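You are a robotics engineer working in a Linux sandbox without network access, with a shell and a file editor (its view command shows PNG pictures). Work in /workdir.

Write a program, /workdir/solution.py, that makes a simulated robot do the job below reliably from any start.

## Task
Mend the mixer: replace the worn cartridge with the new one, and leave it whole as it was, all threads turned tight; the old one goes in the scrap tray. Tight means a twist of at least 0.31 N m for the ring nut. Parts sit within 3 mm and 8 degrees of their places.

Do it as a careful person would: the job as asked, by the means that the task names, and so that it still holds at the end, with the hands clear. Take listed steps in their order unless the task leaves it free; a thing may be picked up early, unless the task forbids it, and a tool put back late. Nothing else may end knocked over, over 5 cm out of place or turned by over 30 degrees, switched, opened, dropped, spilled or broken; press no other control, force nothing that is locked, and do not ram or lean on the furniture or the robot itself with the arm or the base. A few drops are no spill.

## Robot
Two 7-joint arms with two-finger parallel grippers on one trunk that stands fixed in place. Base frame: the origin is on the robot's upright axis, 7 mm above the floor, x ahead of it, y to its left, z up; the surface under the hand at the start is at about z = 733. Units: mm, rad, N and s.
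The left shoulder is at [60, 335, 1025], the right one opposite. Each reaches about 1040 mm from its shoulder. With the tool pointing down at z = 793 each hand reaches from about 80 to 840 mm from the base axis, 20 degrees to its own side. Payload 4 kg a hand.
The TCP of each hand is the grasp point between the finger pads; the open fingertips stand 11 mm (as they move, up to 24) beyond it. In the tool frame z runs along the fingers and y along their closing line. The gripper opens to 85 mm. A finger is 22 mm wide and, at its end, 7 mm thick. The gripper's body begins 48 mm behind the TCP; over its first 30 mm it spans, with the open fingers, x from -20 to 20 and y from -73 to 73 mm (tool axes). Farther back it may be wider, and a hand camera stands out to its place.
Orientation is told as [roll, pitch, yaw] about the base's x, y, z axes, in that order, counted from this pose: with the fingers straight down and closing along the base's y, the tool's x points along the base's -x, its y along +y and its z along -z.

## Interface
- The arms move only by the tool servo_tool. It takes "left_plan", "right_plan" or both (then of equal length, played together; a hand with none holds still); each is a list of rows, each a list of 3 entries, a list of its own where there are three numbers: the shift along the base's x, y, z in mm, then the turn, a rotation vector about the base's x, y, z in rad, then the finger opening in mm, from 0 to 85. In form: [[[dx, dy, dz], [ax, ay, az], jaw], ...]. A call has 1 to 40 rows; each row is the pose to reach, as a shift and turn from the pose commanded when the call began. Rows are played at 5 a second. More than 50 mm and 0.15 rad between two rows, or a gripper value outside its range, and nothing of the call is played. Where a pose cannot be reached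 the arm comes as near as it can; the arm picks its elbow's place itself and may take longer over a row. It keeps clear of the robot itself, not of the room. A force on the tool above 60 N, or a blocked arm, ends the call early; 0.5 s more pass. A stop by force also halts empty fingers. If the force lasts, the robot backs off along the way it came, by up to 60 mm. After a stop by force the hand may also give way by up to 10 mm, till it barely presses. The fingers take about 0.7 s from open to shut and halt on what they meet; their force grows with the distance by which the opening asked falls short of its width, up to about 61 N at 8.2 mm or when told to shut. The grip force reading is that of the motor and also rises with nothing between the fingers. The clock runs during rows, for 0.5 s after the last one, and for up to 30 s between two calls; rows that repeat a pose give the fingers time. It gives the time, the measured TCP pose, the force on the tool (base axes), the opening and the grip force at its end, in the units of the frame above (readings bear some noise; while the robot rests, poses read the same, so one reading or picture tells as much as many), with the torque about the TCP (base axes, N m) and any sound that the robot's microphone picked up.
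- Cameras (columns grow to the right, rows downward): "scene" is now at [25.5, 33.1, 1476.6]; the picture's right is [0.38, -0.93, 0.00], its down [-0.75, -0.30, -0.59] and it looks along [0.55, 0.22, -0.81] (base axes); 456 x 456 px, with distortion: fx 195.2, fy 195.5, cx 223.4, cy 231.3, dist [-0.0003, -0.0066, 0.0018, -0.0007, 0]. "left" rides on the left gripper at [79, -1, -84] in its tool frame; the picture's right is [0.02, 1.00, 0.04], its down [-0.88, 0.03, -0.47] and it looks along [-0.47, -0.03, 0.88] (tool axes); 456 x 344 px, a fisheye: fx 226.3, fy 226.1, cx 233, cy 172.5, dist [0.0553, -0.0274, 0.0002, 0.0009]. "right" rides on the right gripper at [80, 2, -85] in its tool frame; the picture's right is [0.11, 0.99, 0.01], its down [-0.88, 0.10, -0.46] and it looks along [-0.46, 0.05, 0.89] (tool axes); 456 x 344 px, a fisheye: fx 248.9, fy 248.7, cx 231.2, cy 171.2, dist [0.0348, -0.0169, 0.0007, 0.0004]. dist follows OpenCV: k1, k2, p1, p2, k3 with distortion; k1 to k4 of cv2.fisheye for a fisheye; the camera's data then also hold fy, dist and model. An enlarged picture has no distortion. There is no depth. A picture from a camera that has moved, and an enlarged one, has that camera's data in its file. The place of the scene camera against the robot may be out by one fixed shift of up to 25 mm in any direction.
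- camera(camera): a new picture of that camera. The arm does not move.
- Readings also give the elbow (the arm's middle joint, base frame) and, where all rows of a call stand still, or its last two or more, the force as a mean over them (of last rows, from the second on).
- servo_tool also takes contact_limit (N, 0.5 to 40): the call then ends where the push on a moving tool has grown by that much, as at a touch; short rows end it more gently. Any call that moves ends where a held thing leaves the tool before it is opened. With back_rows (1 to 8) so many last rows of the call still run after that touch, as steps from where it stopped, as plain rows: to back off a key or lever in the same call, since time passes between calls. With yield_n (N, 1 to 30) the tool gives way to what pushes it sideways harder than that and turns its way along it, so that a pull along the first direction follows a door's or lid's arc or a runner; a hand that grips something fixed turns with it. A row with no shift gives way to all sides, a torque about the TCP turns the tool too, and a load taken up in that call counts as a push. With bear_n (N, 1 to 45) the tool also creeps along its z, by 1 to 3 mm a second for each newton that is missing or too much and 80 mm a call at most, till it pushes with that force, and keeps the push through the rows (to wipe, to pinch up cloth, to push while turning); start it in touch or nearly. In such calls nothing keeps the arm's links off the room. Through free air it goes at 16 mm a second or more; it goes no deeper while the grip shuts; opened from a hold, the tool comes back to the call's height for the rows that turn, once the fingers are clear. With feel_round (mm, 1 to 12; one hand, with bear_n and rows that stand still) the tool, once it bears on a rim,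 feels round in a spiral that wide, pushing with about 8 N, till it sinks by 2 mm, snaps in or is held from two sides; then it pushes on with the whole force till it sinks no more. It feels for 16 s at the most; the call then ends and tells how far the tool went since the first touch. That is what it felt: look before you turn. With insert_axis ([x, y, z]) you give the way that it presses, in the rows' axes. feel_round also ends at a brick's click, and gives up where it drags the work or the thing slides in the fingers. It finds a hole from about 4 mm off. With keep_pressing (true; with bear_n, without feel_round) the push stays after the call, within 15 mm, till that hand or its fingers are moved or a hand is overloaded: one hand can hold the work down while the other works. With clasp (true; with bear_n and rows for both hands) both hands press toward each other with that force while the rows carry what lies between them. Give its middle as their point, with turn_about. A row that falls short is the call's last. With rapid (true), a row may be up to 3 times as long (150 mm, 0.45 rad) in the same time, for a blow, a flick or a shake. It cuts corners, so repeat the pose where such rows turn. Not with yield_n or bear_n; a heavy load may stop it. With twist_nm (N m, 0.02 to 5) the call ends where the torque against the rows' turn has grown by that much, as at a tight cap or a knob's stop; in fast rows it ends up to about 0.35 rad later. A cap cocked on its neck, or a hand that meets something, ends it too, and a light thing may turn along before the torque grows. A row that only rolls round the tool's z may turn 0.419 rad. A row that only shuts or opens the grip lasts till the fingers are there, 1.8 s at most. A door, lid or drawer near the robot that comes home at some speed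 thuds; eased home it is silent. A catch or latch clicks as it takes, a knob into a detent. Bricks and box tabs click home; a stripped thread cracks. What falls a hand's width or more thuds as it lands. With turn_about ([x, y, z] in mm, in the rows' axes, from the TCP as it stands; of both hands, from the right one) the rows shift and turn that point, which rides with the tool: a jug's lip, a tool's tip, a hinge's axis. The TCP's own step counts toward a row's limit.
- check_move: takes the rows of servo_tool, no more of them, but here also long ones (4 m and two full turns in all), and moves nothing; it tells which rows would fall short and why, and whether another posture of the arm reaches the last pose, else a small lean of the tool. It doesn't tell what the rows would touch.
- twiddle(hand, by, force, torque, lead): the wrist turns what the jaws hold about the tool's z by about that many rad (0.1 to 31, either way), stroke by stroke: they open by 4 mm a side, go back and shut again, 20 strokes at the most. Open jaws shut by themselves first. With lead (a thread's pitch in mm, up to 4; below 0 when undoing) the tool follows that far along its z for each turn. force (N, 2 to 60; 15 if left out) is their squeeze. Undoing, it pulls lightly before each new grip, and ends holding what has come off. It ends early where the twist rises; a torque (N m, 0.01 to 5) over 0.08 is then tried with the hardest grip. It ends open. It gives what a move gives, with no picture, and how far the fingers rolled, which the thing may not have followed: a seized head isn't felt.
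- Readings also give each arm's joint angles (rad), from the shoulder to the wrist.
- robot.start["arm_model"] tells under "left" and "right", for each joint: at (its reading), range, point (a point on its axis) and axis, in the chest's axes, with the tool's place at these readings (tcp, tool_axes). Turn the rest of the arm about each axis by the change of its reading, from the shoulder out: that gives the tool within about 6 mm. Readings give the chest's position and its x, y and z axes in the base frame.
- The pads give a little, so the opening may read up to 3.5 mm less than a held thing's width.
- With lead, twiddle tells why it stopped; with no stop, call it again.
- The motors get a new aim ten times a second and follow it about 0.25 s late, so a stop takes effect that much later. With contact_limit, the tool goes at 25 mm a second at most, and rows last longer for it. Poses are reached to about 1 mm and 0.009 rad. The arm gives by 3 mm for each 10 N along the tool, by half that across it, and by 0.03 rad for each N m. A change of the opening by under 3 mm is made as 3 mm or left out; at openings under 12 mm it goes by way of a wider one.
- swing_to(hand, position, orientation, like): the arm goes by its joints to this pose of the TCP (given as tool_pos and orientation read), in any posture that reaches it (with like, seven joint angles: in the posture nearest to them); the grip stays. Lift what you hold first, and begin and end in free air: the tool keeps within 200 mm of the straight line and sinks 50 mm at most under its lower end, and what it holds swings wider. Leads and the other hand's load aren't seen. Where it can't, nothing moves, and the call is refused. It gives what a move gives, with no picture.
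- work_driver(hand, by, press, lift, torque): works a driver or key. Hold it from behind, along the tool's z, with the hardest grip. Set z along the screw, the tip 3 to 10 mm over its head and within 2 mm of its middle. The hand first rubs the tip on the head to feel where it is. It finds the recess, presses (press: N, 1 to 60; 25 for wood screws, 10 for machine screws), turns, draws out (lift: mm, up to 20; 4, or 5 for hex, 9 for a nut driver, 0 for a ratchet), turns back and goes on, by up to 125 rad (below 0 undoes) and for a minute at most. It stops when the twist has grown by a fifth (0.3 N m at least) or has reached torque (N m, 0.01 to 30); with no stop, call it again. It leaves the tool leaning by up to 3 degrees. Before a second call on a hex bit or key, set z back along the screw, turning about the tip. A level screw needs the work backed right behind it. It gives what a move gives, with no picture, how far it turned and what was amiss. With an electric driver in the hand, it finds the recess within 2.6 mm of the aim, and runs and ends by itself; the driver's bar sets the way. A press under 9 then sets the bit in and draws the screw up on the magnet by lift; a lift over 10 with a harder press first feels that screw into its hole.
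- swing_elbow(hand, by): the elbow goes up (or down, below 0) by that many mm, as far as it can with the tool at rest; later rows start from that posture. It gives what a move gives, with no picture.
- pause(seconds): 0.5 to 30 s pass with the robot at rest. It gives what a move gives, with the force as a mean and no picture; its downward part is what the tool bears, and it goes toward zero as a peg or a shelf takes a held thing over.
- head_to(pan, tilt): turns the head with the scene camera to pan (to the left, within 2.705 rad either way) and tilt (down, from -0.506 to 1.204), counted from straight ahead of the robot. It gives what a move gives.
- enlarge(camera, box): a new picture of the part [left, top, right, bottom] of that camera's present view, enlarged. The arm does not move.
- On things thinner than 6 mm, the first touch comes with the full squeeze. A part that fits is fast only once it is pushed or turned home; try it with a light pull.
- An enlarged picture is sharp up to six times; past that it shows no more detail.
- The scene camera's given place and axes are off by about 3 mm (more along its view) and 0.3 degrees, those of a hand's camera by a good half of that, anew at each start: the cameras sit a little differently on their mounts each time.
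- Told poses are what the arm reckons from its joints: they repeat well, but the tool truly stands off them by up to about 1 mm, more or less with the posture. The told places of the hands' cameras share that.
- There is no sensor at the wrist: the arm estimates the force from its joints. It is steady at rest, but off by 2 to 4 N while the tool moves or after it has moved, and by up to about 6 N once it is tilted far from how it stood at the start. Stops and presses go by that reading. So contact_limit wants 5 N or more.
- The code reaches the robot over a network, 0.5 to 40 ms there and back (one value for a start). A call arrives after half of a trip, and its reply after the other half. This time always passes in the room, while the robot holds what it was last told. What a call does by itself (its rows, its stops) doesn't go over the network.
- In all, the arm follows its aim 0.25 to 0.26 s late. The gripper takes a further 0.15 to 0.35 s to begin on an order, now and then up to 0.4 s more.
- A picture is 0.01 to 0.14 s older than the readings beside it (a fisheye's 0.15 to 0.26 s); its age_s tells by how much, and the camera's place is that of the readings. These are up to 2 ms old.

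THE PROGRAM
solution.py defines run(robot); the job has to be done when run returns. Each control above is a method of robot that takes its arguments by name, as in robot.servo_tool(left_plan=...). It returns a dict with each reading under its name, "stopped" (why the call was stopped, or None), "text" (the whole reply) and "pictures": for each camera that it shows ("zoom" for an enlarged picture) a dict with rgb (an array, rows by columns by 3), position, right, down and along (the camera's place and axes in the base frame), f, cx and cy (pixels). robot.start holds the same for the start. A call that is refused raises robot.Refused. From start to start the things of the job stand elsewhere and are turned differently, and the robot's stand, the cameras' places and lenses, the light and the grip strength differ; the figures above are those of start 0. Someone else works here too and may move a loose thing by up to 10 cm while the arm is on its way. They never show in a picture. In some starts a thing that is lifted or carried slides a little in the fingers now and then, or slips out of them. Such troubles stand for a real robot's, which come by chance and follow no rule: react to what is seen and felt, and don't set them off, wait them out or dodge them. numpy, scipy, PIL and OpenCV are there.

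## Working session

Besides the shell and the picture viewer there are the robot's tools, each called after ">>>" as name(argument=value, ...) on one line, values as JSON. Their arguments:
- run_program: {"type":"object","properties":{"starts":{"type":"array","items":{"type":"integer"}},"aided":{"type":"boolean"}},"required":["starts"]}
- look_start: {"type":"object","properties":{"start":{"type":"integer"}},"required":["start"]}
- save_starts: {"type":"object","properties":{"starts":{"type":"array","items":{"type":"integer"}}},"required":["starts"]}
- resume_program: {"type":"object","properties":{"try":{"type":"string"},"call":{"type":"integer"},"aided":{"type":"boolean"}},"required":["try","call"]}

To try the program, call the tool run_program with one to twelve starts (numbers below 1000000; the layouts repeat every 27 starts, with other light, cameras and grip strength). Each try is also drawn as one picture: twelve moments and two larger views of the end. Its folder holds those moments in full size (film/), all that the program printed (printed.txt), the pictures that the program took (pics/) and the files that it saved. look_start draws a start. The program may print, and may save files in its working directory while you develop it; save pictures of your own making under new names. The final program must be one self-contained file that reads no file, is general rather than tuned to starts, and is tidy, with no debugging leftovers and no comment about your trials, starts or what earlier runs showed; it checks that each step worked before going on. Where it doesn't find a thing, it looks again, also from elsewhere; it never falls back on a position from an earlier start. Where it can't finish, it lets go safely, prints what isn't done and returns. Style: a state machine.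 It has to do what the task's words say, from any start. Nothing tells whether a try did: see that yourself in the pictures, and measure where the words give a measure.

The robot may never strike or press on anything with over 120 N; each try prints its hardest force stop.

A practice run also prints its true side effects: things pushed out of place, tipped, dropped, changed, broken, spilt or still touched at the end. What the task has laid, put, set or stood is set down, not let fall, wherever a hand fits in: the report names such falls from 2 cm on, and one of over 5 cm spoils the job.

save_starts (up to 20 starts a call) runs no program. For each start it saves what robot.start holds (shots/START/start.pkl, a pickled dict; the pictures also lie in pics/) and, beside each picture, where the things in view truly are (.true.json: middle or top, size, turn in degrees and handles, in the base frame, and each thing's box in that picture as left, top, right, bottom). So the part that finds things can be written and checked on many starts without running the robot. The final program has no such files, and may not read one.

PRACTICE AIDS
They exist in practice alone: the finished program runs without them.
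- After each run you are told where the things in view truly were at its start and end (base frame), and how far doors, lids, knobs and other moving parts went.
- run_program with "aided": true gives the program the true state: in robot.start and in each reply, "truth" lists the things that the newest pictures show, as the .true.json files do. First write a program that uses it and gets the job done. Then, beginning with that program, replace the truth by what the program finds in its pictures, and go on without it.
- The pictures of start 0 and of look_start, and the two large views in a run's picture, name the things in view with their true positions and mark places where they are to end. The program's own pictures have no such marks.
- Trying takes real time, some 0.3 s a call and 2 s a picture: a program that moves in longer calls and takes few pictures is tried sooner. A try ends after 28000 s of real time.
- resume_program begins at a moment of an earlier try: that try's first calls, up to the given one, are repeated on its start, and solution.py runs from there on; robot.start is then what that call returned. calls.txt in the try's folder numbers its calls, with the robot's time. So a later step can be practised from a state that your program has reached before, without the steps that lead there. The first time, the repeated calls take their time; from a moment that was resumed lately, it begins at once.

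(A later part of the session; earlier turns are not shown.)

```bash
cd /workdir && wc -l dev/src/*.py && cat build.sh && cat story.py && python story.py 027 | head -150
```

```text
  128 dev/src/a_base.py
  128 dev/src/b_view.py
  260 dev/src/c_solid.py
  146 dev/src/d_things.py
  199 dev/src/e_arm.py
  278 dev/src/f_bench.py
  213 dev/src/g_plan.py
  545 dev/src/h_job.py
 1897 total
#!/bin/bash
cd /workdir; cat dev/src/*.py > solution.py; [ "$1" = final ] || cat dev/debug.py >> solution.py; python -m py_compile solution.py; wc -l solution.py
import sys,re,glob
# compact story of a run: drops with true landing, states, setbacks
for run in sys.argv[1:]:
  for d in sorted(glob.glob(f'/workdir/runs/{run}*')):
    L=open(d+'/log.txt').read().split('\n'); T={}; out=[]; last=None
    for l in L:
        m=re.match(r' +T (.*?) \[(.*?)\] (\S+) (\S+)',l)
        if m: T[m.group(1).replace('mixer ','')]=(m.group(2).replace('.0','').replace(' ',''),m.group(4))
        m=re.match(r'== (\w+) (.*) call (\d+)',l)
        if m:
            st,part,c=m.groups()
            if st=='inspect': out.append(f'insp@{c}{T.get(part)}'.replace("'",''))
            elif st=='hand_over': out.append(f'HAND@{c}')
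            elif st=='nudge': out.append(f'NUDGE@{c}')
        if l.startswith('DROPPED'): out.append('\n  DROP '+l[8:]+str(T.get(l[8:])).replace("'",''))
        if l.startswith('PRINT Setback'):
            t=l[17:].replace('the ','').replace(part,'~')[:58]
            if 'RECOVER' in t or 'slipped' not in t: out.append('"' if t==last else f'[{t}@{c}]')
            last=t
        if l.startswith('PRINT The') and 'twist' in l: out.append('Tz'+l[-9:-5])
        if 'Traceback' in l: out.append('CRASH')
    print(d.split('/')[-1],' '.join(out))
027_start54 
  DROP lever(456,494,748, 180) insp@46(456,494,748, 180) HAND@67 
  DROP stop ring(403,290,737, 0) insp@123(403,290,737, 0) 
  DROP dome cover(297,494,743, 180) insp@181(297,494,743, 180) [INSPECT: ~ is not seen from close by@181] insp@197(297,494,743, 180) HAND@218 
  DROP ring nut(585,405,744, 169) insp@301(585,405,744, 169) [LIFT: ~ is not seen in fingers@321] HAND@325 
  DROP worn cartridge(551,406,749, 90) insp@376(551,406,749, 90) [PICK_UP: no hand gets at ~@384] insp@391(551,406,749, 90) " insp@407(551,406,749, 90) " insp@424(551,406,749, 90) " insp@440(551,406,749, 90) " insp@455(551,406,749, 90) " insp@471(551,406,749, 90) " insp@488(551,406,749, 90) " [LOST: LOST@496] 
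  DROP new cartridge(782,382,749, 90) insp@531(782,382,749, 90) [PICK_UP: no hand gets at ~@540] insp@546(782,382,749, 90) " insp@562(782,382,749, 90) " insp@579(782,382,749, 90) " insp@595(782,382,749, 90) " insp@611(782,382,749, 90) " insp@627(782,382,749, 90) " insp@644(782,382,749, 90) " [LOST: LOST@653]
027_start55 
  DROP lever(521,265,763, 180) insp@51(521,265,763, 180) HAND@73 
  DROP stop ring(591,114,752, 0) insp@124(591,114,752, 0) [PICK_UP: ~ is not seen same way twice@133] insp@169(591,114,752, 0) " insp@215(591,114,752, 0) " insp@262(591,114,752, 0) 
  DROP dome cover(64,1486,54, 90) insp@321(-155,1824,33, 90) [INSPECT: ~ is not seen from close by@321] insp@335(-155,1824,33, 90) " insp@355(-155,1824,33, 90) " insp@373(-155,1824,33, 90) " insp@391(-155,1824,33, 90) " insp@410(-155,1824,33, 90) [PICK_UP: ~ is not seen where it should be@419] insp@434(-155,1824,33, 90) [INSPECT: ~ is not seen from close by@434] insp@451(-155,1824,33, 90) " [LOST: LOST@459] 
  DROP ring nut(692,122,859, 14) insp@524(692,122,859, 14) [INSPECT: ~ is not seen from close by@524] [FIND: ~ is not found@533] " insp@637(692,122,859, 14) [INSPECT: ~ is not seen from close by@637] [FIND: ~ is not found@646] " " insp@801(692,122,859, 14) [INSPECT: ~ is not seen from close by@801] [LOST: LOST@809] [TAKE_OFF: ~ is not seen on mixer@809] " " " insp@851(693,122,853, 0) [INSPECT: ~ is not seen from close by@851] insp@867(693,122,853, 0) " insp@882(693,122,853, 0) " insp@906(693,122,853, 0) " insp@931(693,122,853, 0) " [LOST: LOST@939] 
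  DROP new cartridge(658,34,763, 90) [TAKE_OFF: ~ is not seen on mixer@979] insp@995(658,34,763, 90) [PICK_UP: no hand gets at ~@1006] insp@1013(658,34,763, 90) " insp@1033(658,34,763, 90) " insp@1051(658,34,763, 90) " insp@1068(658,34,763, 90) " insp@1086(658,34,763, 90) " insp@1105(658,34,763, 90) " [LOST: LOST@1115]
027_start56 
  DROP lever(564,185,763, 180) insp@43(564,185,763, 180) HAND@65 
  DROP stop ring(617,285,762, 90) insp@116(617,285,762, 90) HAND@138 
  DROP dome cover(515,271,758, 180) insp@190(515,271,758, 180) HAND@211 
  DROP ring nut(696,259,863, 17) [FIND: ~ is not found@294] " " " " " " " [LOST: LOST@644] [TAKE_OFF: ~ is not seen on mixer@644] [TAKE_OFF: fingers meet something over ~@655] insp@697(694,258,857, 1) [INSPECT: ~ is not seen from close by@697] insp@733(694,258,857, 1) " insp@770(694,258,857, 1) " [FIND: ~ is not found@781] [TAKE_OFF: ~ is not seen on mixer@828] insp@871(694,258,857, 1) [INSPECT: ~ is not seen from close by@871] insp@906(694,258,857, 1) " [LOST: LOST@916] [PICK_UP: ~ is not seen where it should be@916] insp@931(596,167,784, 0) 
  DROP new cartridge(577,211,763, 91) insp@966(577,211,763, 91) HAND@988 [FIT: hand fell short of its goal@1031] [PARK: hand fell short of its goal@1036] [FIT: hand fell short of its goal@1039] " " " " [LOST: LOST@1079]
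027_start57 
  DROP lever(605,59,758, 0) insp@43(605,59,758, 0) 
  DROP stop ring(488,366,748, 0) insp@107(488,366,748, 0) 
  DROP dome cover(382,147,754, 180) insp@161(382,147,754, 180) HAND@182 
  DROP ring nut(629,104,750, 180) insp@267(629,104,750, 180) HAND@288 
  DROP worn cartridge(755,-29,761, 90) insp@340(755,-29,761, 90) [SCRAP: scrap tray is not seen where it was@364] " " insp@423(587,-175,764, 90) " " " " " [LOST: LOST@490] 
  DROP new cartridge(562,-50,758, 91) insp@533(562,-50,758, 91) HAND@557
027_start58 
  DROP lever(463,77,759, 0) insp@45(463,77,759, 0) 
  DROP stop ring(600,231,863, 0) 
  DROP dome cover(480,279,754, 180) insp@139(480,279,754, 180) HAND@160 
  DROP ring nut(604,315,751, 0) [FIND: ~ is not found@245] insp@313(604,315,751, 0) [PICK_UP: ~ is not seen same way twice@321] insp@369(604,315,751, 0) " [FIND: ~ is not found@408] " insp@523(604,315,751, 0) [LIFT: ~ is not seen in fingers@542] [PARK: stopped in row 5 (left hand): arm was blocked (hand @546] " [LOST: LOST@553] 
  DROP worn cartridge(642,139,759, 104) insp@586(642,139,759, 104) [SCRAP: ~ is not seen where it should be@608] insp@628(643,8,764, 90) 
  DROP new cartridge(492,429,759, 91) insp@701(492,429,759, 91) HAND@722
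027_start59 
  DROP lever(478,47,755, 90) insp@44(478,47,755, 90) HAND@67 
  DROP stop ring(525,180,739, 0) insp@116(525,180,739, 0) 
  DROP dome cover(531,183,753, 155) insp@171(531,183,753, 155) HAND@193 
  DROP ring nut(544,292,741, 180) insp@283(544,292,741, 180) HAND@304 [LIFT: ~ does not come up@341] 
  DROP worn cartridge(609,-57,750, 91) insp@381(609,-57,750, 91) 
  DROP new cartridge(622,54,873, 0) [FIND: ~ is not found@448] " " " " " " " [LOST: LOST@826]
027_start60 
  DROP lever(479,-118,749, 180) insp@50(479,-118,749, 180) [INSPECT: arm cannot follow way@50] insp@59(479,-118,749, 180) [INSPECT: ~ is not seen from close by@59] insp@75(479,-118,749, 180) HAND@97 
  DROP stop ring(590,-125,746, 0) insp@173(590,-125,746, 0) [INSPECT: ~ is not seen from close by@173] insp@200(590,-125,746, 0) " [FIND: ~ is not found@212] insp@286(590,-125,746, 0) [INSPECT: ~ is not seen from close by@286] insp@308(590,-125,746, 0) " insp@323(590,-125,746, 0) " insp@353(590,-125,746, 0) " insp@382(590,-125,746, 0) " [LOST: LOST@391] 
  DROP dome cover(551,-100,744, 0) insp@415(551,-100,744, 0) 
  DROP ring nut(566,-102,757, 90) insp@521(566,-102,757, 90) [PICK_UP: no hand gets at ~@530] insp@549(566,-102,757, 90) " insp@570(566,-102,757, 90) " insp@588(566,-102,757, 90) " insp@609(566,-102,757, 90) " insp@636(566,-102,757, 90) " insp@657(566,-102,757, 90) " insp@679(566,-102,757, 90) " [LOST: LOST@688] 
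  DROP worn cartridge(648,-160,778, 0) insp@716(648,-160,778, 0) [PICK_UP: no hand gets at ~@756] insp@771(728,-106,770, 0) " insp@789(728,-106,770, 0) " insp@808(728,-106,770, 0) " insp@831(728,-106,770, 0) " insp@853(728,-106,770, 0) " insp@872(728,-106,770, 0) " insp@891(728,-106,770, 0) " insp@914(728,-106,770, 0) " [LOST: LOST@923]
027_start62 
  DROP lever(649,-32,757, 90) insp@46(649,-32,757, 90) [INSPECT: ~ is not seen from close by@46] insp@61(649,-32,757, 90) HAND@83 
  DROP stop ring(464,226,741, 0) insp@136(464,226,741, 0) 
  DROP dome cover(631,198,747, 180) insp@188(631,198,747, 180) HAND@209 
  DROP ring nut(638,163,743, 0) insp@299(638,163,743, 0) 
  DROP worn cartridge(728,189,858, 75) insp@356(728,189,858, 75) [INSPECT: ~ is not seen from close by@356] insp@373(728,189,858, 75) " insp@413(728,189,858, 75) " insp@437(728,189,858, 75) " [FIND: ~ is not found@447] insp@506(728,189,858, 75) [INSPECT: ~ is not seen from close by@506] insp@527(728,189,858, 75) " insp@553(728,189,858, 75) " [LOST: LOST@563] 
  DROP new cartridge(655,260,752, 90) insp@590(655,260,752, 90) [PICK_UP: no hand gets at ~@599] insp@606(655,260,752, 90) " insp@622(655,260,752, 90) " insp@639(655,260,752, 90) " insp@656(655,260,752, 90) " insp@672(655,260,752, 90) " insp@688(655,260,752, 90) " insp@705(655,260,752, 90) " [LOST: LOST@713]
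027_start64 
  DROP lever(610,383,758, 0) insp@43(610,383,758, 0) [PICK_UP: ~ is not seen same way twice@51] insp@89(610,383,758, 0) 
  DROP stop ring(615,359,747, 0) insp@148(615,359,747, 0) [PICK_UP: no hand gets at ~@156] insp@163(615,359,747, 0) " insp@179(615,359,747, 0) " insp@196(615,359,747, 0) " insp@212(615,359,747, 0) " insp@227(615,359,747, 0) " insp@243(615,359,747, 0) " insp@260(615,359,747, 0) " [LOST: LOST@268] 
  DROP dome cover(680,338,872, 44) insp@300(680,338,872, 44) [INSPECT: ~ is not seen from close by@300] insp@322(680,338,872, 44) " insp@341(680,338,872, 44) " insp@359(680,338,872, 44) " insp@390(680,338,872, 44) " insp@409(680,338,872, 44) " insp@433(680,338,872, 44) [INSPECT: arm cannot follow way@433] insp@446(680,338,872, 44) [INSPECT: ~ is not seen from close by@446] [LOST: LOST@454] [TAKE_OFF: ~ is not seen on mixer@454] [FIND: ~ is not found@463] " " " " " " " [LOST: LOST@821] [TAKE_OFF: ~ is not seen on mixer@821] [FIND: ~ is not found@828] " insp@945(684,348,852, 0) [INSPECT: ~ is not seen from close by@945] insp@961(684,348,852, 0) " [FIND: ~ is not found@971] " " insp@1116(684,348,852, 0) [INSPECT: ~ is not seen from close by@1116] [LOST: LOST@1124] 
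  DROP new cartridge(589,352,760, 90) [FIND: mixer is not seen where it should be@1148] " insp@1168(589,352,760, 90) [PICK_UP: no hand gets at ~@1177] insp@1185(589,352,760, 90) " insp@1201(589,352,760, 90) " insp@1216(589,352,760, 90) " insp@1232(589,352,760, 90) " insp@1249(589,352,760, 90) " [LOST: LOST@1257]
027_start65 
  DROP lever(589,346,756, 180) insp@47(589,346,756, 180) HAND@68 
  DROP stop ring(562,140,745, 180) insp@120(562,140,745, 180) 
  DROP dome cover(597,170,752, 177) insp@179(597,170,752, 177) HAND@203 
  DROP ring nut(640,175,818, 180) insp@298(640,175,818, 180) [INSPECT: ~ is not seen from close by@298] [FIND: ~ is not found@308] " " " " " " [LOST: LOST@641] 
  DROP worn cartridge(530,44,758, 90) insp@663(530,44,758, 90) 
  DROP new cartridge(656,-36,756, 90) insp@736(656,-36,756, 90) [PICK_UP: no hand gets at ~@747] insp@754(656,-36,756, 90) " insp@772(656,-36,756, 90) " insp@792(656,-36,756, 90) " insp@810(656,-36,756, 90) " insp@827(656,-36,756, 90) " insp@845(656,-36,756, 90) " insp@864(656,-36,756, 90) " [LOST: LOST@874]
027_start66 
  DROP lever(378,297,753, 90) insp@47(378,297,753, 90) [PICK_UP: no hand gets at ~@55] insp@62(378,297,753, 90) HAND@86 
  DROP stop ring(465,-346,8, 97) [FIND: ~ is not found@131] insp@218(1191,-825,-3, 0) [INSPECT: ~ is not seen from close by@218] [FIND: ~ is not found@229] " " insp@403(1191,-825,-3, 0) [INSPECT: ~ is not seen from close by@403] [FIND: ~ is not found@414] " [LOST: LOST@494] 
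  DROP dome cover(608,618,758, 90) insp@517(944,1117,18, 90) [INSPECT: ~ is not seen from close by@517] insp@531(944,1117,18, 90) " insp@551(944,1117,18, 90) [INSPECT: arm cannot follow way@551] insp@560(944,1117,18, 90) [INSPECT: ~ is not seen from close by@560] insp@578(944,1117,18, 90) " insp@597(944,1117,18, 90) " insp@614(944,1117,18, 90) " insp@632(944,1117,18, 90) " [LOST: LOST@640] 
  DROP ring nut(608,198,740, 180) insp@710(608,198,740, 180) HAND@732 
  DROP worn cartridge(640,70,750, 89) insp@788(640,70,750, 89) [PICK_UP: ~ is not seen where it should be@828] insp@848(708,-160,772, 0) [PICK_UP: ~ is not seen same way twice@857] insp@913(708,-160,772, 0) 
  DROP new cartridge(698,72,751, 90) insp@955(698,72,751, 90) [PICK_UP: fingers meet something over ~@966] insp@983(698,72,751, 90) " insp@1010(698,72,751, 90) " insp@1038(698,72,751, 90) " insp@1067(698,72,751, 90) " insp@1095(698,72,751, 90) " [LOST: LOST@1115]
027_start67 
  DROP lever(274,121,745, 180) insp@43(274,121,745, 180) HAND@65 
  DROP stop ring(422,286,734, 0) insp@127(422,286,734, 0) 
  DROP dome cover(496,136,741, 180) insp@184(496,136,741, 180) HAND@205 
  DROP ring nut(543,148,737, 0) insp@294(543,148,737, 0) 
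  DROP worn cartridge(561,170,747, 90) insp@347(561,170,747, 90) 
  DROP new cartridge(551,26,747, 90) insp@420(551,26,747, 90) [LIFT: ~ is not seen in fingers@439] HAND@443
```

```bash
cd /workdir && cat dev/src/h_job.py
```

```text
# ---------------------------------------------------------------- the job

class State(Enum):
    PREPARE = auto()
    SURVEY = auto()
    MEASURE = auto()
    CHOOSE = auto()
    TAKE_OFF = auto()
    UNSCREW = auto()
    PICK_UP = auto()
    LIFT = auto()
    HAND_OVER = auto()
    PARK = auto()
    SCRAP = auto()
    FIT = auto()
    SCREW = auto()
    SNAP = auto()
    LET_GO = auto()
    RECOVER = auto()
    FIND = auto()
    INSPECT = auto()
    GIVE_UP = auto()
    WITHDRAW = auto()
    END = auto()


class Repair:
    """The state machine. Each state is the method of its name and returns the next state."""

    SETBACKS, ROUNDS = 10, 50       # borne in one errand
    PITCH = 1.5
    TIGHT, AMPLE = 0.36, 0.6        # twist that the ring nut must be felt to take, and that aimed at

    def __init__(self, robot):
        self.robot = robot
        self.arms = [Arm(robot, side) for side in ("left", "right")]
        self.bench = bench = Bench()
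        self.planner = Planner(bench, self.arms)
        covers = [bench.lever, bench.ring, bench.dome, bench.nut]
        self.errands = [*((part, Place.TABLE) for part in covers), (bench.worn, Place.TRAY),
                        *((part, Place.MIXER) for part in [bench.new, *reversed(covers)])]
        self.grip = self.first_grip = None      # as it is now, and as the part was taken
        self.surveyed = False
        self.setbacks = self.rounds = 0

    def run(self):
        state = State.PREPARE
        while state is not State.END:
            try:
                state = getattr(self, state.name.lower())()
            except (Setback, self.robot.Refused) as trouble:
                print(f"Setback in {state.name}: {trouble}")
                state = self.after_setback(state)
        for part, place in self.errands:
            print(f"Not done: putting the {part.name} {place.value} (now {part.place.value}).")
        if not self.errands:
            print("The mixer is mended and the worn cartridge is in the scrap tray.")

    def after_setback(self, state):
        self.setbacks += 1
        if state in (State.GIVE_UP, State.WITHDRAW):
            return State.WITHDRAW if state is State.GIVE_UP else State.END
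        if self.setbacks > self.SETBACKS:
            return State.GIVE_UP
        return State.RECOVER if self.surveyed else State.SURVEY

    @property
    def part(self):
        return self.errands[0][0]

    @property
    def home(self):
        """Where the present part is to be at the end."""
        return Place.TRAY if self.part is self.bench.worn else Place.MIXER

    @property
    def span(self):
        """The radius that a picture of the present part has to take in."""
        return 80 if self.part is self.bench.lever else 50

    @property
    def other_arm(self):
        return next(arm for arm in self.arms if arm is not self.arm)

    def errand_done(self):
        part, place = self.errands.pop(0)
        print(f"The {part.name} is {place.value}.")
        self.setbacks = self.rounds = 0
        return State.CHOOSE

    # states

    def prepare(self):
        for arm in self.arms:
            if arm.gap < 84:
                arm.set_jaw(85)
            arm.calibrate()
        for arm in self.arms:
            arm.move(tool_pose((470, arm.pose[1, 3], 1100), heading(arm.pose), 0.4))
        return State.SURVEY

    def survey(self):
        bench, views, tray_seen = self.bench, [], False
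        for _, view in self.lookouts():
            views.append(view)
            if len(views) > 1 and bench.find_mixer(views):
                break
        else:
            raise Setback("the mixer is not found")
        for arm, view in self.lookouts():
            views.append(view)
            tray_seen = tray_seen or bench.find_tray(view)
            if bench.new.place is Place.UNKNOWN:
                bench.find_part(bench.new, arm, view)
            if tray_seen and bench.new.place is Place.TABLE:
                bench.chart(views)
                return State.MEASURE
        raise Setback(f"the {'new cartridge' if tray_seen else 'scrap tray'} is not found")

    def measure(self):
        self.bench.measure_mixer(self.side_views(apply(self.bench.mixer, 100 * UP), 100, 0, 90))
        self.surveyed = True
        return State.CHOOSE

    def choose(self):
        if not self.errands:
            return State.WITHDRAW
        self.rounds += 1
        if self.rounds > self.ROUNDS:
            return State.GIVE_UP
        if self.part.place is Place.MIXER:
            return State.TAKE_OFF
        if self.part.place is Place.UNKNOWN:
            return State.FIND
        if self.part.place is self.errands[0][1]:
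            return self.errand_done()
        if self.part.place is Place.TABLE:
            return State.PICK_UP
        if self.errands[0][1] is Place.TABLE or not self.deliverable():
            return State.HAND_OVER if self.part.fallen else State.PARK
        return State.SCRAP if self.home is Place.TRAY else State.FIT

    def take_off(self):
        bench, part = self.bench, self.part
        arm, grip = self.planner.handling(part, Place.MIXER, part.tug)
        self.travel(arm, shift(z=part.lift) @ bench.seat(part) @ grip, self.planner.opening(part))
        if not bench.see_mounted(part, self.mixer_view()):
            raise Setback(f"the {part.name} is not seen on the mixer")
        tool = upright(part.pose[:3, 3], heading(part.pose)) @ grip
        self.descend(tool)
        self.take(arm, tool, part.width)
        return State.UNSCREW if part is bench.nut else State.LIFT

    def unscrew(self):
        """Turns the nut back under a light pull until it follows that pull."""
        arm, height, turned = self.arm, self.arm.aim[2, 3], 0.0
        while turned < 8 * math.tau:
            angle = self.planner.stroke(arm, 1)
            before = arm.pose[2, 3]
            if angle and arm.revolve(self.bench.mixer[:3, 3], angle, rise=4.5):
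                raise Setback("the ring nut does not turn")
            if arm.pose[2, 3] - before > 2.5:
                arm.slide(shift(z=8) @ arm.aim, 3, contact_limit=Arm.TOUCH)
                if arm.pose[2, 3] - before > 9:
                    return State.LIFT
            turned += max(angle, 0.5)
            self.regrip(-1, height + min(self.PITCH * turned / math.tau, 5))
        raise Setback("the ring nut does not come off")

    def pick_up(self):
        """Hovers and looks until the part is seen right under the hand, then takes it."""
        part = self.part
        for looks in range(6):
            arm, grip = self.planner.pick(part, self.home)
            hover = self.planner.backed(part.pose @ grip, part.lift)
            if looks and close(arm.aim, hover, 8, 0.35):
                break
            self.travel(arm, hover, self.planner.opening(part))
            self.see_loose(12)
        else:
            raise Setback(f"the {part.name} is not seen the same way twice")
        tool = part.pose @ grip
        for distance in (0.6 * part.lift, 0):
            self.descend(self.planner.backed(tool, distance))
            self.see_loose(2)
        self.take(arm, tool, part.width)
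        return State.LIFT

    def lift(self):
        arm, part = self.arm, self.part
        goal = self.planner.backed(arm.aim, part.lift)
        for _ in range(3):
            if not arm.slide(goal, 6) or not self.holding():
                break
            arm.lower_elbow()
        else:
            part.tug *= 1.5
            raise Setback(f"the {part.name} does not come up")
        part.place = Place.HAND
        self.feel_load()
        self.see_load(self.part_view())
        return State.CHOOSE

    def hand_over(self):
        """Rights a part that was picked up lying: the other hand takes it from its top side."""
        giver, taker, part = self.arm, self.other_arm, self.part
        pose, grip = self.planner.meeting(giver, self.grip, part)
        offer, waiting = pose @ self.grip, pose @ grip @ shift(z=-220)
        self.travel(giver, hanging(offer))
        try:
            giver.move(offer)
            self.follow(taker, hanging(waiting), 85)
            taker.move(waiting)
            taker.move(pose @ grip @ shift(z=-50))
            self.bench.see_part(part, taker.zoom(self.bench.centre(part), self.span), 8)
            tool = frame(pose[:3, :3], part.pose[:3, 3]) @ grip
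            taker.move(tool @ shift(z=-45))
            taker.slide(tool, 5, contact_limit=12)
            self.take(taker, tool, part.waist)
        finally:
            empty = self.other_arm
            empty.set_jaw(85)
            if not empty.resting:
                empty.slide(empty.drawn_in(empty.aim @ shift(z=-150)), 20)
                empty.move(hanging(empty.aim))
            self.retire(empty)
            self.arm.move(hanging(self.arm.aim))
        self.feel_load()
        return State.PARK

    def park(self):
        self.set_down(self.planner.parking(self.arm, self.grip, self.part, self.home))
        return State.CHOOSE

    def scrap(self):
        bench, part = self.bench, self.part
        self.see_tray(self.destination() @ self.grip)
        self.set_down(self.destination())
        self.see_tray(part.pose @ self.grip)
        if not bench.in_tray(part):
            raise Setback(f"the {part.name} is not seen in the scrap tray")
        part.place = Place.TRAY
        return self.errand_done()

    def fit(self):
        bench, arm, part = self.bench, self.arm, self.part
        for _ in range(4):
            hover = shift(z=part.lift) @ self.destination() @ self.grip
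            self.travel(arm, hover)
            view = self.mixer_view()
            self.see_load(view)
            bench.see_mixer(view)
            if not self.deliverable():
                return State.CHOOSE
            goal = self.destination() @ self.grip
            if close(shift(z=part.lift) @ goal, hover, 3, 0.1):
                break
        arm.move(shift(z=part.lift - 5) @ goal)
        arm.heard = ""
        short = self.press(goal, Arm.TOUCH)
        if short > part.snug:
            arm.slide(arm.aim, 1, bear_n=10, feel_round=3)
            arm.aim = arm.pose
            goal[:2, 3] = arm.pose[:2, 3]
            short = self.press(goal, Arm.TOUCH)
        if short > part.snug:
            raise Setback(f"the {part.name} catches {short:.0f} mm over its seat")
        if part is bench.nut:
            return State.SCREW
        arm.bear_down(part.push, goal[2, 3] - 4)
        return State.SNAP if part is bench.dome and "snap" not in arm.heard else State.LET_GO

    def screw(self):
        """Runs the nut down under a light push, stroke by stroke, until it is tight."""
        arm, centre = self.arm, self.bench.mixer[:3, 3]
        home = (self.bench.seat(self.part) @ self.grip)[2, 3]
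        height, turned, stops = arm.pose[2, 3], 0.0, 0
        self.part.place = Place.MIXER
        arm.slide(shift(z=-2) @ arm.aim, 2)
        while turned < 8 * math.tau:
            angle = self.planner.stroke(arm, -1)
            stopped = angle and arm.revolve(centre, angle, rise=-2, twist_nm=self.TIGHT)
            stops = stops + 1 if stopped else 0
            if (stopped or arm.twist > self.TIGHT) and (self.tighten() or stops > 3):
                return State.LET_GO
            turned += max(-angle, 0.5)
            self.regrip(1, max(height - self.PITCH * turned / math.tau, home))
        raise Setback("the ring nut does not come tight")

    def snap(self):
        """Presses the dome home with the fingertips on its top, where they cannot slip."""
        arm, size = self.arm, self.bench.size
        top = apply(self.bench.seat(self.part), (2 * self.part.middle * size + fingertip(30)) * UP)
        tool = tool_pose(top, heading(arm.aim))
        self.release(Place.MIXER)
        arm.set_jaw(30 * size)
        arm.move(shift(z=15) @ tool)
        self.press(tool, Arm.TOUCH)
        arm.bear_down(50, top[2] - 8)
        if "snap" not in arm.heard and self.setbacks < 2:
            raise Setback(f"the {self.part.name} does not snap home")
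        return State.LET_GO

    def let_go(self):
        self.release(Place.MIXER)
        if not self.bench.see_seated(self.part, self.mixer_view()):
            raise Setback(f"the {self.part.name} is not seen in its seat")
        return self.errand_done()

    def recover(self):
        if self.part.place is Place.HAND:
            self.arm.set_jaw(self.arm.jaw)
            self.part.pose = self.arm.pose @ inv(self.grip)
            if self.holding():
                self.rise()
                return State.CHOOSE if self.setbacks % 3 else State.PARK
        self.release(Place.UNKNOWN)
        return State.FIND

    def find(self):
        bench, part = self.bench, self.part
        last = bench.mixer if part.pose is None else part.pose
        if bench.at_mixer(last, 50) and self.setbacks % 4:
            arm, grip = self.planner.handling(part, Place.MIXER)
            self.travel(arm, shift(z=part.lift) @ bench.seat(part) @ grip, 85)
            if bench.see_mounted(part, self.mixer_view()):
                part.place = Place.MIXER
                return State.CHOOSE
        for arm, view in self.lookouts(last[:2, 3]):
            if bench.find_part(part, arm, view):
                return State.INSPECT
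        part.pose = None
        bench.ruled_out.clear()
        raise Setback(f"the {part.name} is not found")

    def inspect(self):
        """Makes sure, from close by, which way up a part lies that has been found again."""
        bench, spot = self.bench, self.bench.centre(self.part)
        views = self.side_views(spot, 70, 30, self.span)
        if bench.see_stance(self.part, views, spot) < bench.GOOD_FIT:
            bench.ruled_out.append(spot)
            raise Setback(f"the {self.part.name} is not seen from close by")
        bench.ruled_out.clear()
        return State.CHOOSE

    def give_up(self):
        """Puts a held part down: in a free place, or else on whatever is under it."""
        arm = self.arm
        if self.bench.held():
            with suppress(Setback):
                self.rise()
                self.park()
        if self.bench.held() and self.holding():
            table = shift(z=self.bench.level - arm.aim[2, 3]) @ arm.aim
            arm.slide(table, 5, contact_limit=Arm.TOUCH)
        if arm.jaw == 0:
            self.release(Place.UNKNOWN if self.bench.held() else self.part.place)
        return State.WITHDRAW

    def withdraw(self):
        self.retire(self.other_arm)
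        self.retire(self.arm)
        return State.END

    # what the states share

    def retire(self, arm):
        if not arm.resting:
            lack = self.bench.level + 375 - arm.aim[2, 3]
            if lack > 40:
                arm.move(arm.drawn_in(shift(z=lack) @ arm.aim))
            arm.rest()

    def travel(self, arm, goal, opening=None):
        """Takes this arm to the goal, with the other one out of its way."""
        self.arm = arm
        self.retire(self.other_arm)
        self.follow(arm, goal, opening)

    def follow(self, arm, goal, opening):
        """Follows a clear way to the goal, from the arm's rest if its posture does not allow it."""
        corners = [goal]
        arm.jaw = arm.jaw if opening is None else opening
        if not close(arm.aim, goal, 15, 0.3):
            corners = self.planner.route(arm, goal)
            if (arm.contorted and arm.jaw) or not arm.can_follow(corners):
                self.retire(arm)
                self.feel_load()
                corners = self.planner.route(arm, goal)
                if not arm.can_follow(corners):
                    arm.refused.append(goal)
                    raise Setback("the arm cannot follow the way")
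        arm.resting = False
        for corner in corners:
            if not close(arm.aim, corner, 0.5, 0.005):
                arm.move(corner)
                self.feel_load()

    def lookouts(self, near=None):
        """Wide views, and the arm of each: from where the hands are or near, then from all over."""
        spots = list(grid([500, 700], [0, 280, -280, 560, -560]))
        if near is None:
            yield from ((arm, arm.view()) for arm in reversed(self.arms))
        else:
            spots = [near, *sorted(spots, key=lambda spot: norm(spot - near))]
        for x, y in spots:
            arm = self.arm if y * self.arm.outward > -100 else self.arms[int(y < 0)]
            tool = tool_pose((x, y, self.bench.level + 340))
            yaw = arm.bearing(tool) + (1.5 if self.setbacks % 4 < 2 else -1.5)
            self.travel(arm, arm.drawn_in(tool_pose(tool[:3, 3], yaw)), 85)
            yield arm, arm.view()

    def side_views(self, point, height, aside, radius):
        """Close views of the point from two sides, with the hand that high over it and aside."""
        arm, views = self.planner.nearest(point), []
        for tool in self.planner.viewpoints(arm, point, height, aside):
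            self.travel(arm, tool, 85)
            views.append(arm.zoom(point, radius))
        return views

    def mixer_view(self):
        part = self.part
        height = max(part.seat + part.hold, 105) + 18 * (part.place is Place.HAND)
        return self.arm.zoom(apply(self.bench.mixer, height * self.bench.size * UP), 58)

    def part_view(self):
        return self.arm.zoom(self.bench.centre(self.part), self.span)

    def deliverable(self):
        """True if the held part has not slid far, and can be brought home as it is gripped."""
        cost, _ = self.planner.delivery(self.arm, self.grip, self.part, self.home)
        return cost < math.inf and close(self.grip, self.first_grip, 9, 0.5)

    def destination(self):
        """The pose in which the held part can be brought home as it is gripped."""
        _, choice = self.planner.delivery(self.arm, self.grip, self.part, self.home)
        if choice is None:
            raise Setback(f"the {self.part.name} cannot be put {self.home.value} as it is held")
        return choice[0]

    def holding(self):
        return self.arm.jaw == 0 and self.arm.gap > 0.3 * self.part.width

    def feel_load(self):
        """Keeps the pose of a held part up to date, and checks that it is still held."""
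        if not self.bench.held():
            return
        if not self.holding():
            raise Setback(f"the {self.part.name} slipped out of the fingers")
        tips = [(0, side * (self.arm.gap / 2 + 2), fingertip(self.arm.gap)) for side in (-1, 1)]
        while self.bench.body(self.part, inv(self.grip)).distance(tips).max() < 0:
            self.grip = self.grip @ shift(z=-1)     # the fingers are on a thinner piece of it
        self.part.pose = self.arm.pose @ inv(self.grip)

    def see_load(self, view):
        if not self.bench.see_held(self.part, view, self.arm.pose):
            raise Setback(f"the {self.part.name} is not seen in the fingers")
        self.grip = inv(self.part.pose) @ self.arm.pose

    def see_loose(self, reach):
        if not self.bench.see_part(self.part, self.part_view(), reach):
            raise Setback(f"the {self.part.name} is not seen where it should be")

    def see_tray(self, tool):
        """Looks at the tray from over this tool pose in it."""
        self.travel(self.arm, self.arm.drawn_in(tool @ shift(-55, 0, -125)))
        if not self.bench.find_tray(self.arm.view()):
            raise Setback("the scrap tray is not seen where it was")

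    def descend(self, tool):
        arm = self.arm
        arm.move(self.planner.backed(tool, apart(arm.aim, tool)[0] - 5))
        if arm.slide(tool, 5, contact_limit=10) and not close(arm.pose, tool, 3, 0.1):
            raise Setback(f"the fingers meet something over the {self.part.name}")

    def grasp(self, arm, width):
        arm.set_jaw(0)
        if not -3 < arm.gap - width * self.bench.size < 2 + 2 * self.part.fallen:
            raise Setback(f"the fingers miss the {self.part.name}")

    def take(self, arm, tool, width):
        self.grasp(arm, width)
        self.arm = arm
        self.grip = self.first_grip = inv(self.part.pose) @ tool

    def regrip(self, direction, height):
        """Lets the nut go, turns the hand back that way and grips again at this height."""
        arm = self.arm
        arm.slide(shift(z=height - arm.aim[2, 3]) @ arm.aim, 5)
        arm.set_jaw(self.part.width * self.bench.size + 12)
        angle = self.planner.stroke(arm, direction)
        if angle:
            arm.revolve(self.bench.mixer[:3, 3], angle, step=0.3, rapid=True)
        self.grasp(arm, self.part.width)

    def tighten(self):
        """Turns the nut on in small steps, reading the twist at rest. True if it is tight."""
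        twists = []
        for _ in range(14):
            self.arm.revolve(self.bench.mixer[:3, 3], -0.035, rest=2)
            twists.append(self.arm.twist)
            peak = np.mean(sorted(twists)[-3:])     # pads that slip give an uneven twist
            if len(twists) >= 3 and not 0.15 < peak < self.AMPLE:
                break
        if peak > self.TIGHT:
            print(f"The ring nut has taken a twist of {peak:.2f} N m.")
        return peak > self.TIGHT

    def press(self, goal, force):
        """Pushes down toward the goal up to that force. Returns how far over it the hand stays."""
        self.arm.slide(shift(z=-2 - 0.7 * force) @ goal, 4, contact_limit=force)
        short = self.arm.pose[2, 3] - goal[2, 3]
        if self.arm.pose[2, 3] - self.arm.aim[2, 3] > 1:
            self.arm.slide(shift(z=short) @ goal, 5)
        self.feel_load()
        return short

    def rise(self):
        """Lifts the hand clear of where it worked."""
        arm = self.arm
        if arm.aim[2, 3] < self.bench.level + 220:
            arm.slide(arm.drawn_in(self.planner.backed(arm.aim, self.part.lift)), 10)
            self.feel_load()

    def release(self, place):
        self.arm.set_jaw(max(self.planner.opening(self.part), self.arm.gap + 8 * self.holding()))
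        self.part.place = place
        self.rise()

    def set_down(self, pose):
        arm, part = self.arm, self.part
        self.travel(arm, shift(z=25) @ pose @ self.grip)
        with suppress(Setback):         # unseen, it is put down by feel alone
            self.see_load(self.part_view())
            arm.move(shift(z=10) @ pose @ self.grip)
        goal = pose @ self.grip
        if self.press(goal, Arm.TOUCH) > 7 and self.press(goal, Arm.TOUCH) > 7:
            raise Setback(f"something is in the way of the {part.name}")
        self.release(Place.TABLE)
        self.see_loose(12)


def run(robot):
    Repair(robot).run()
```

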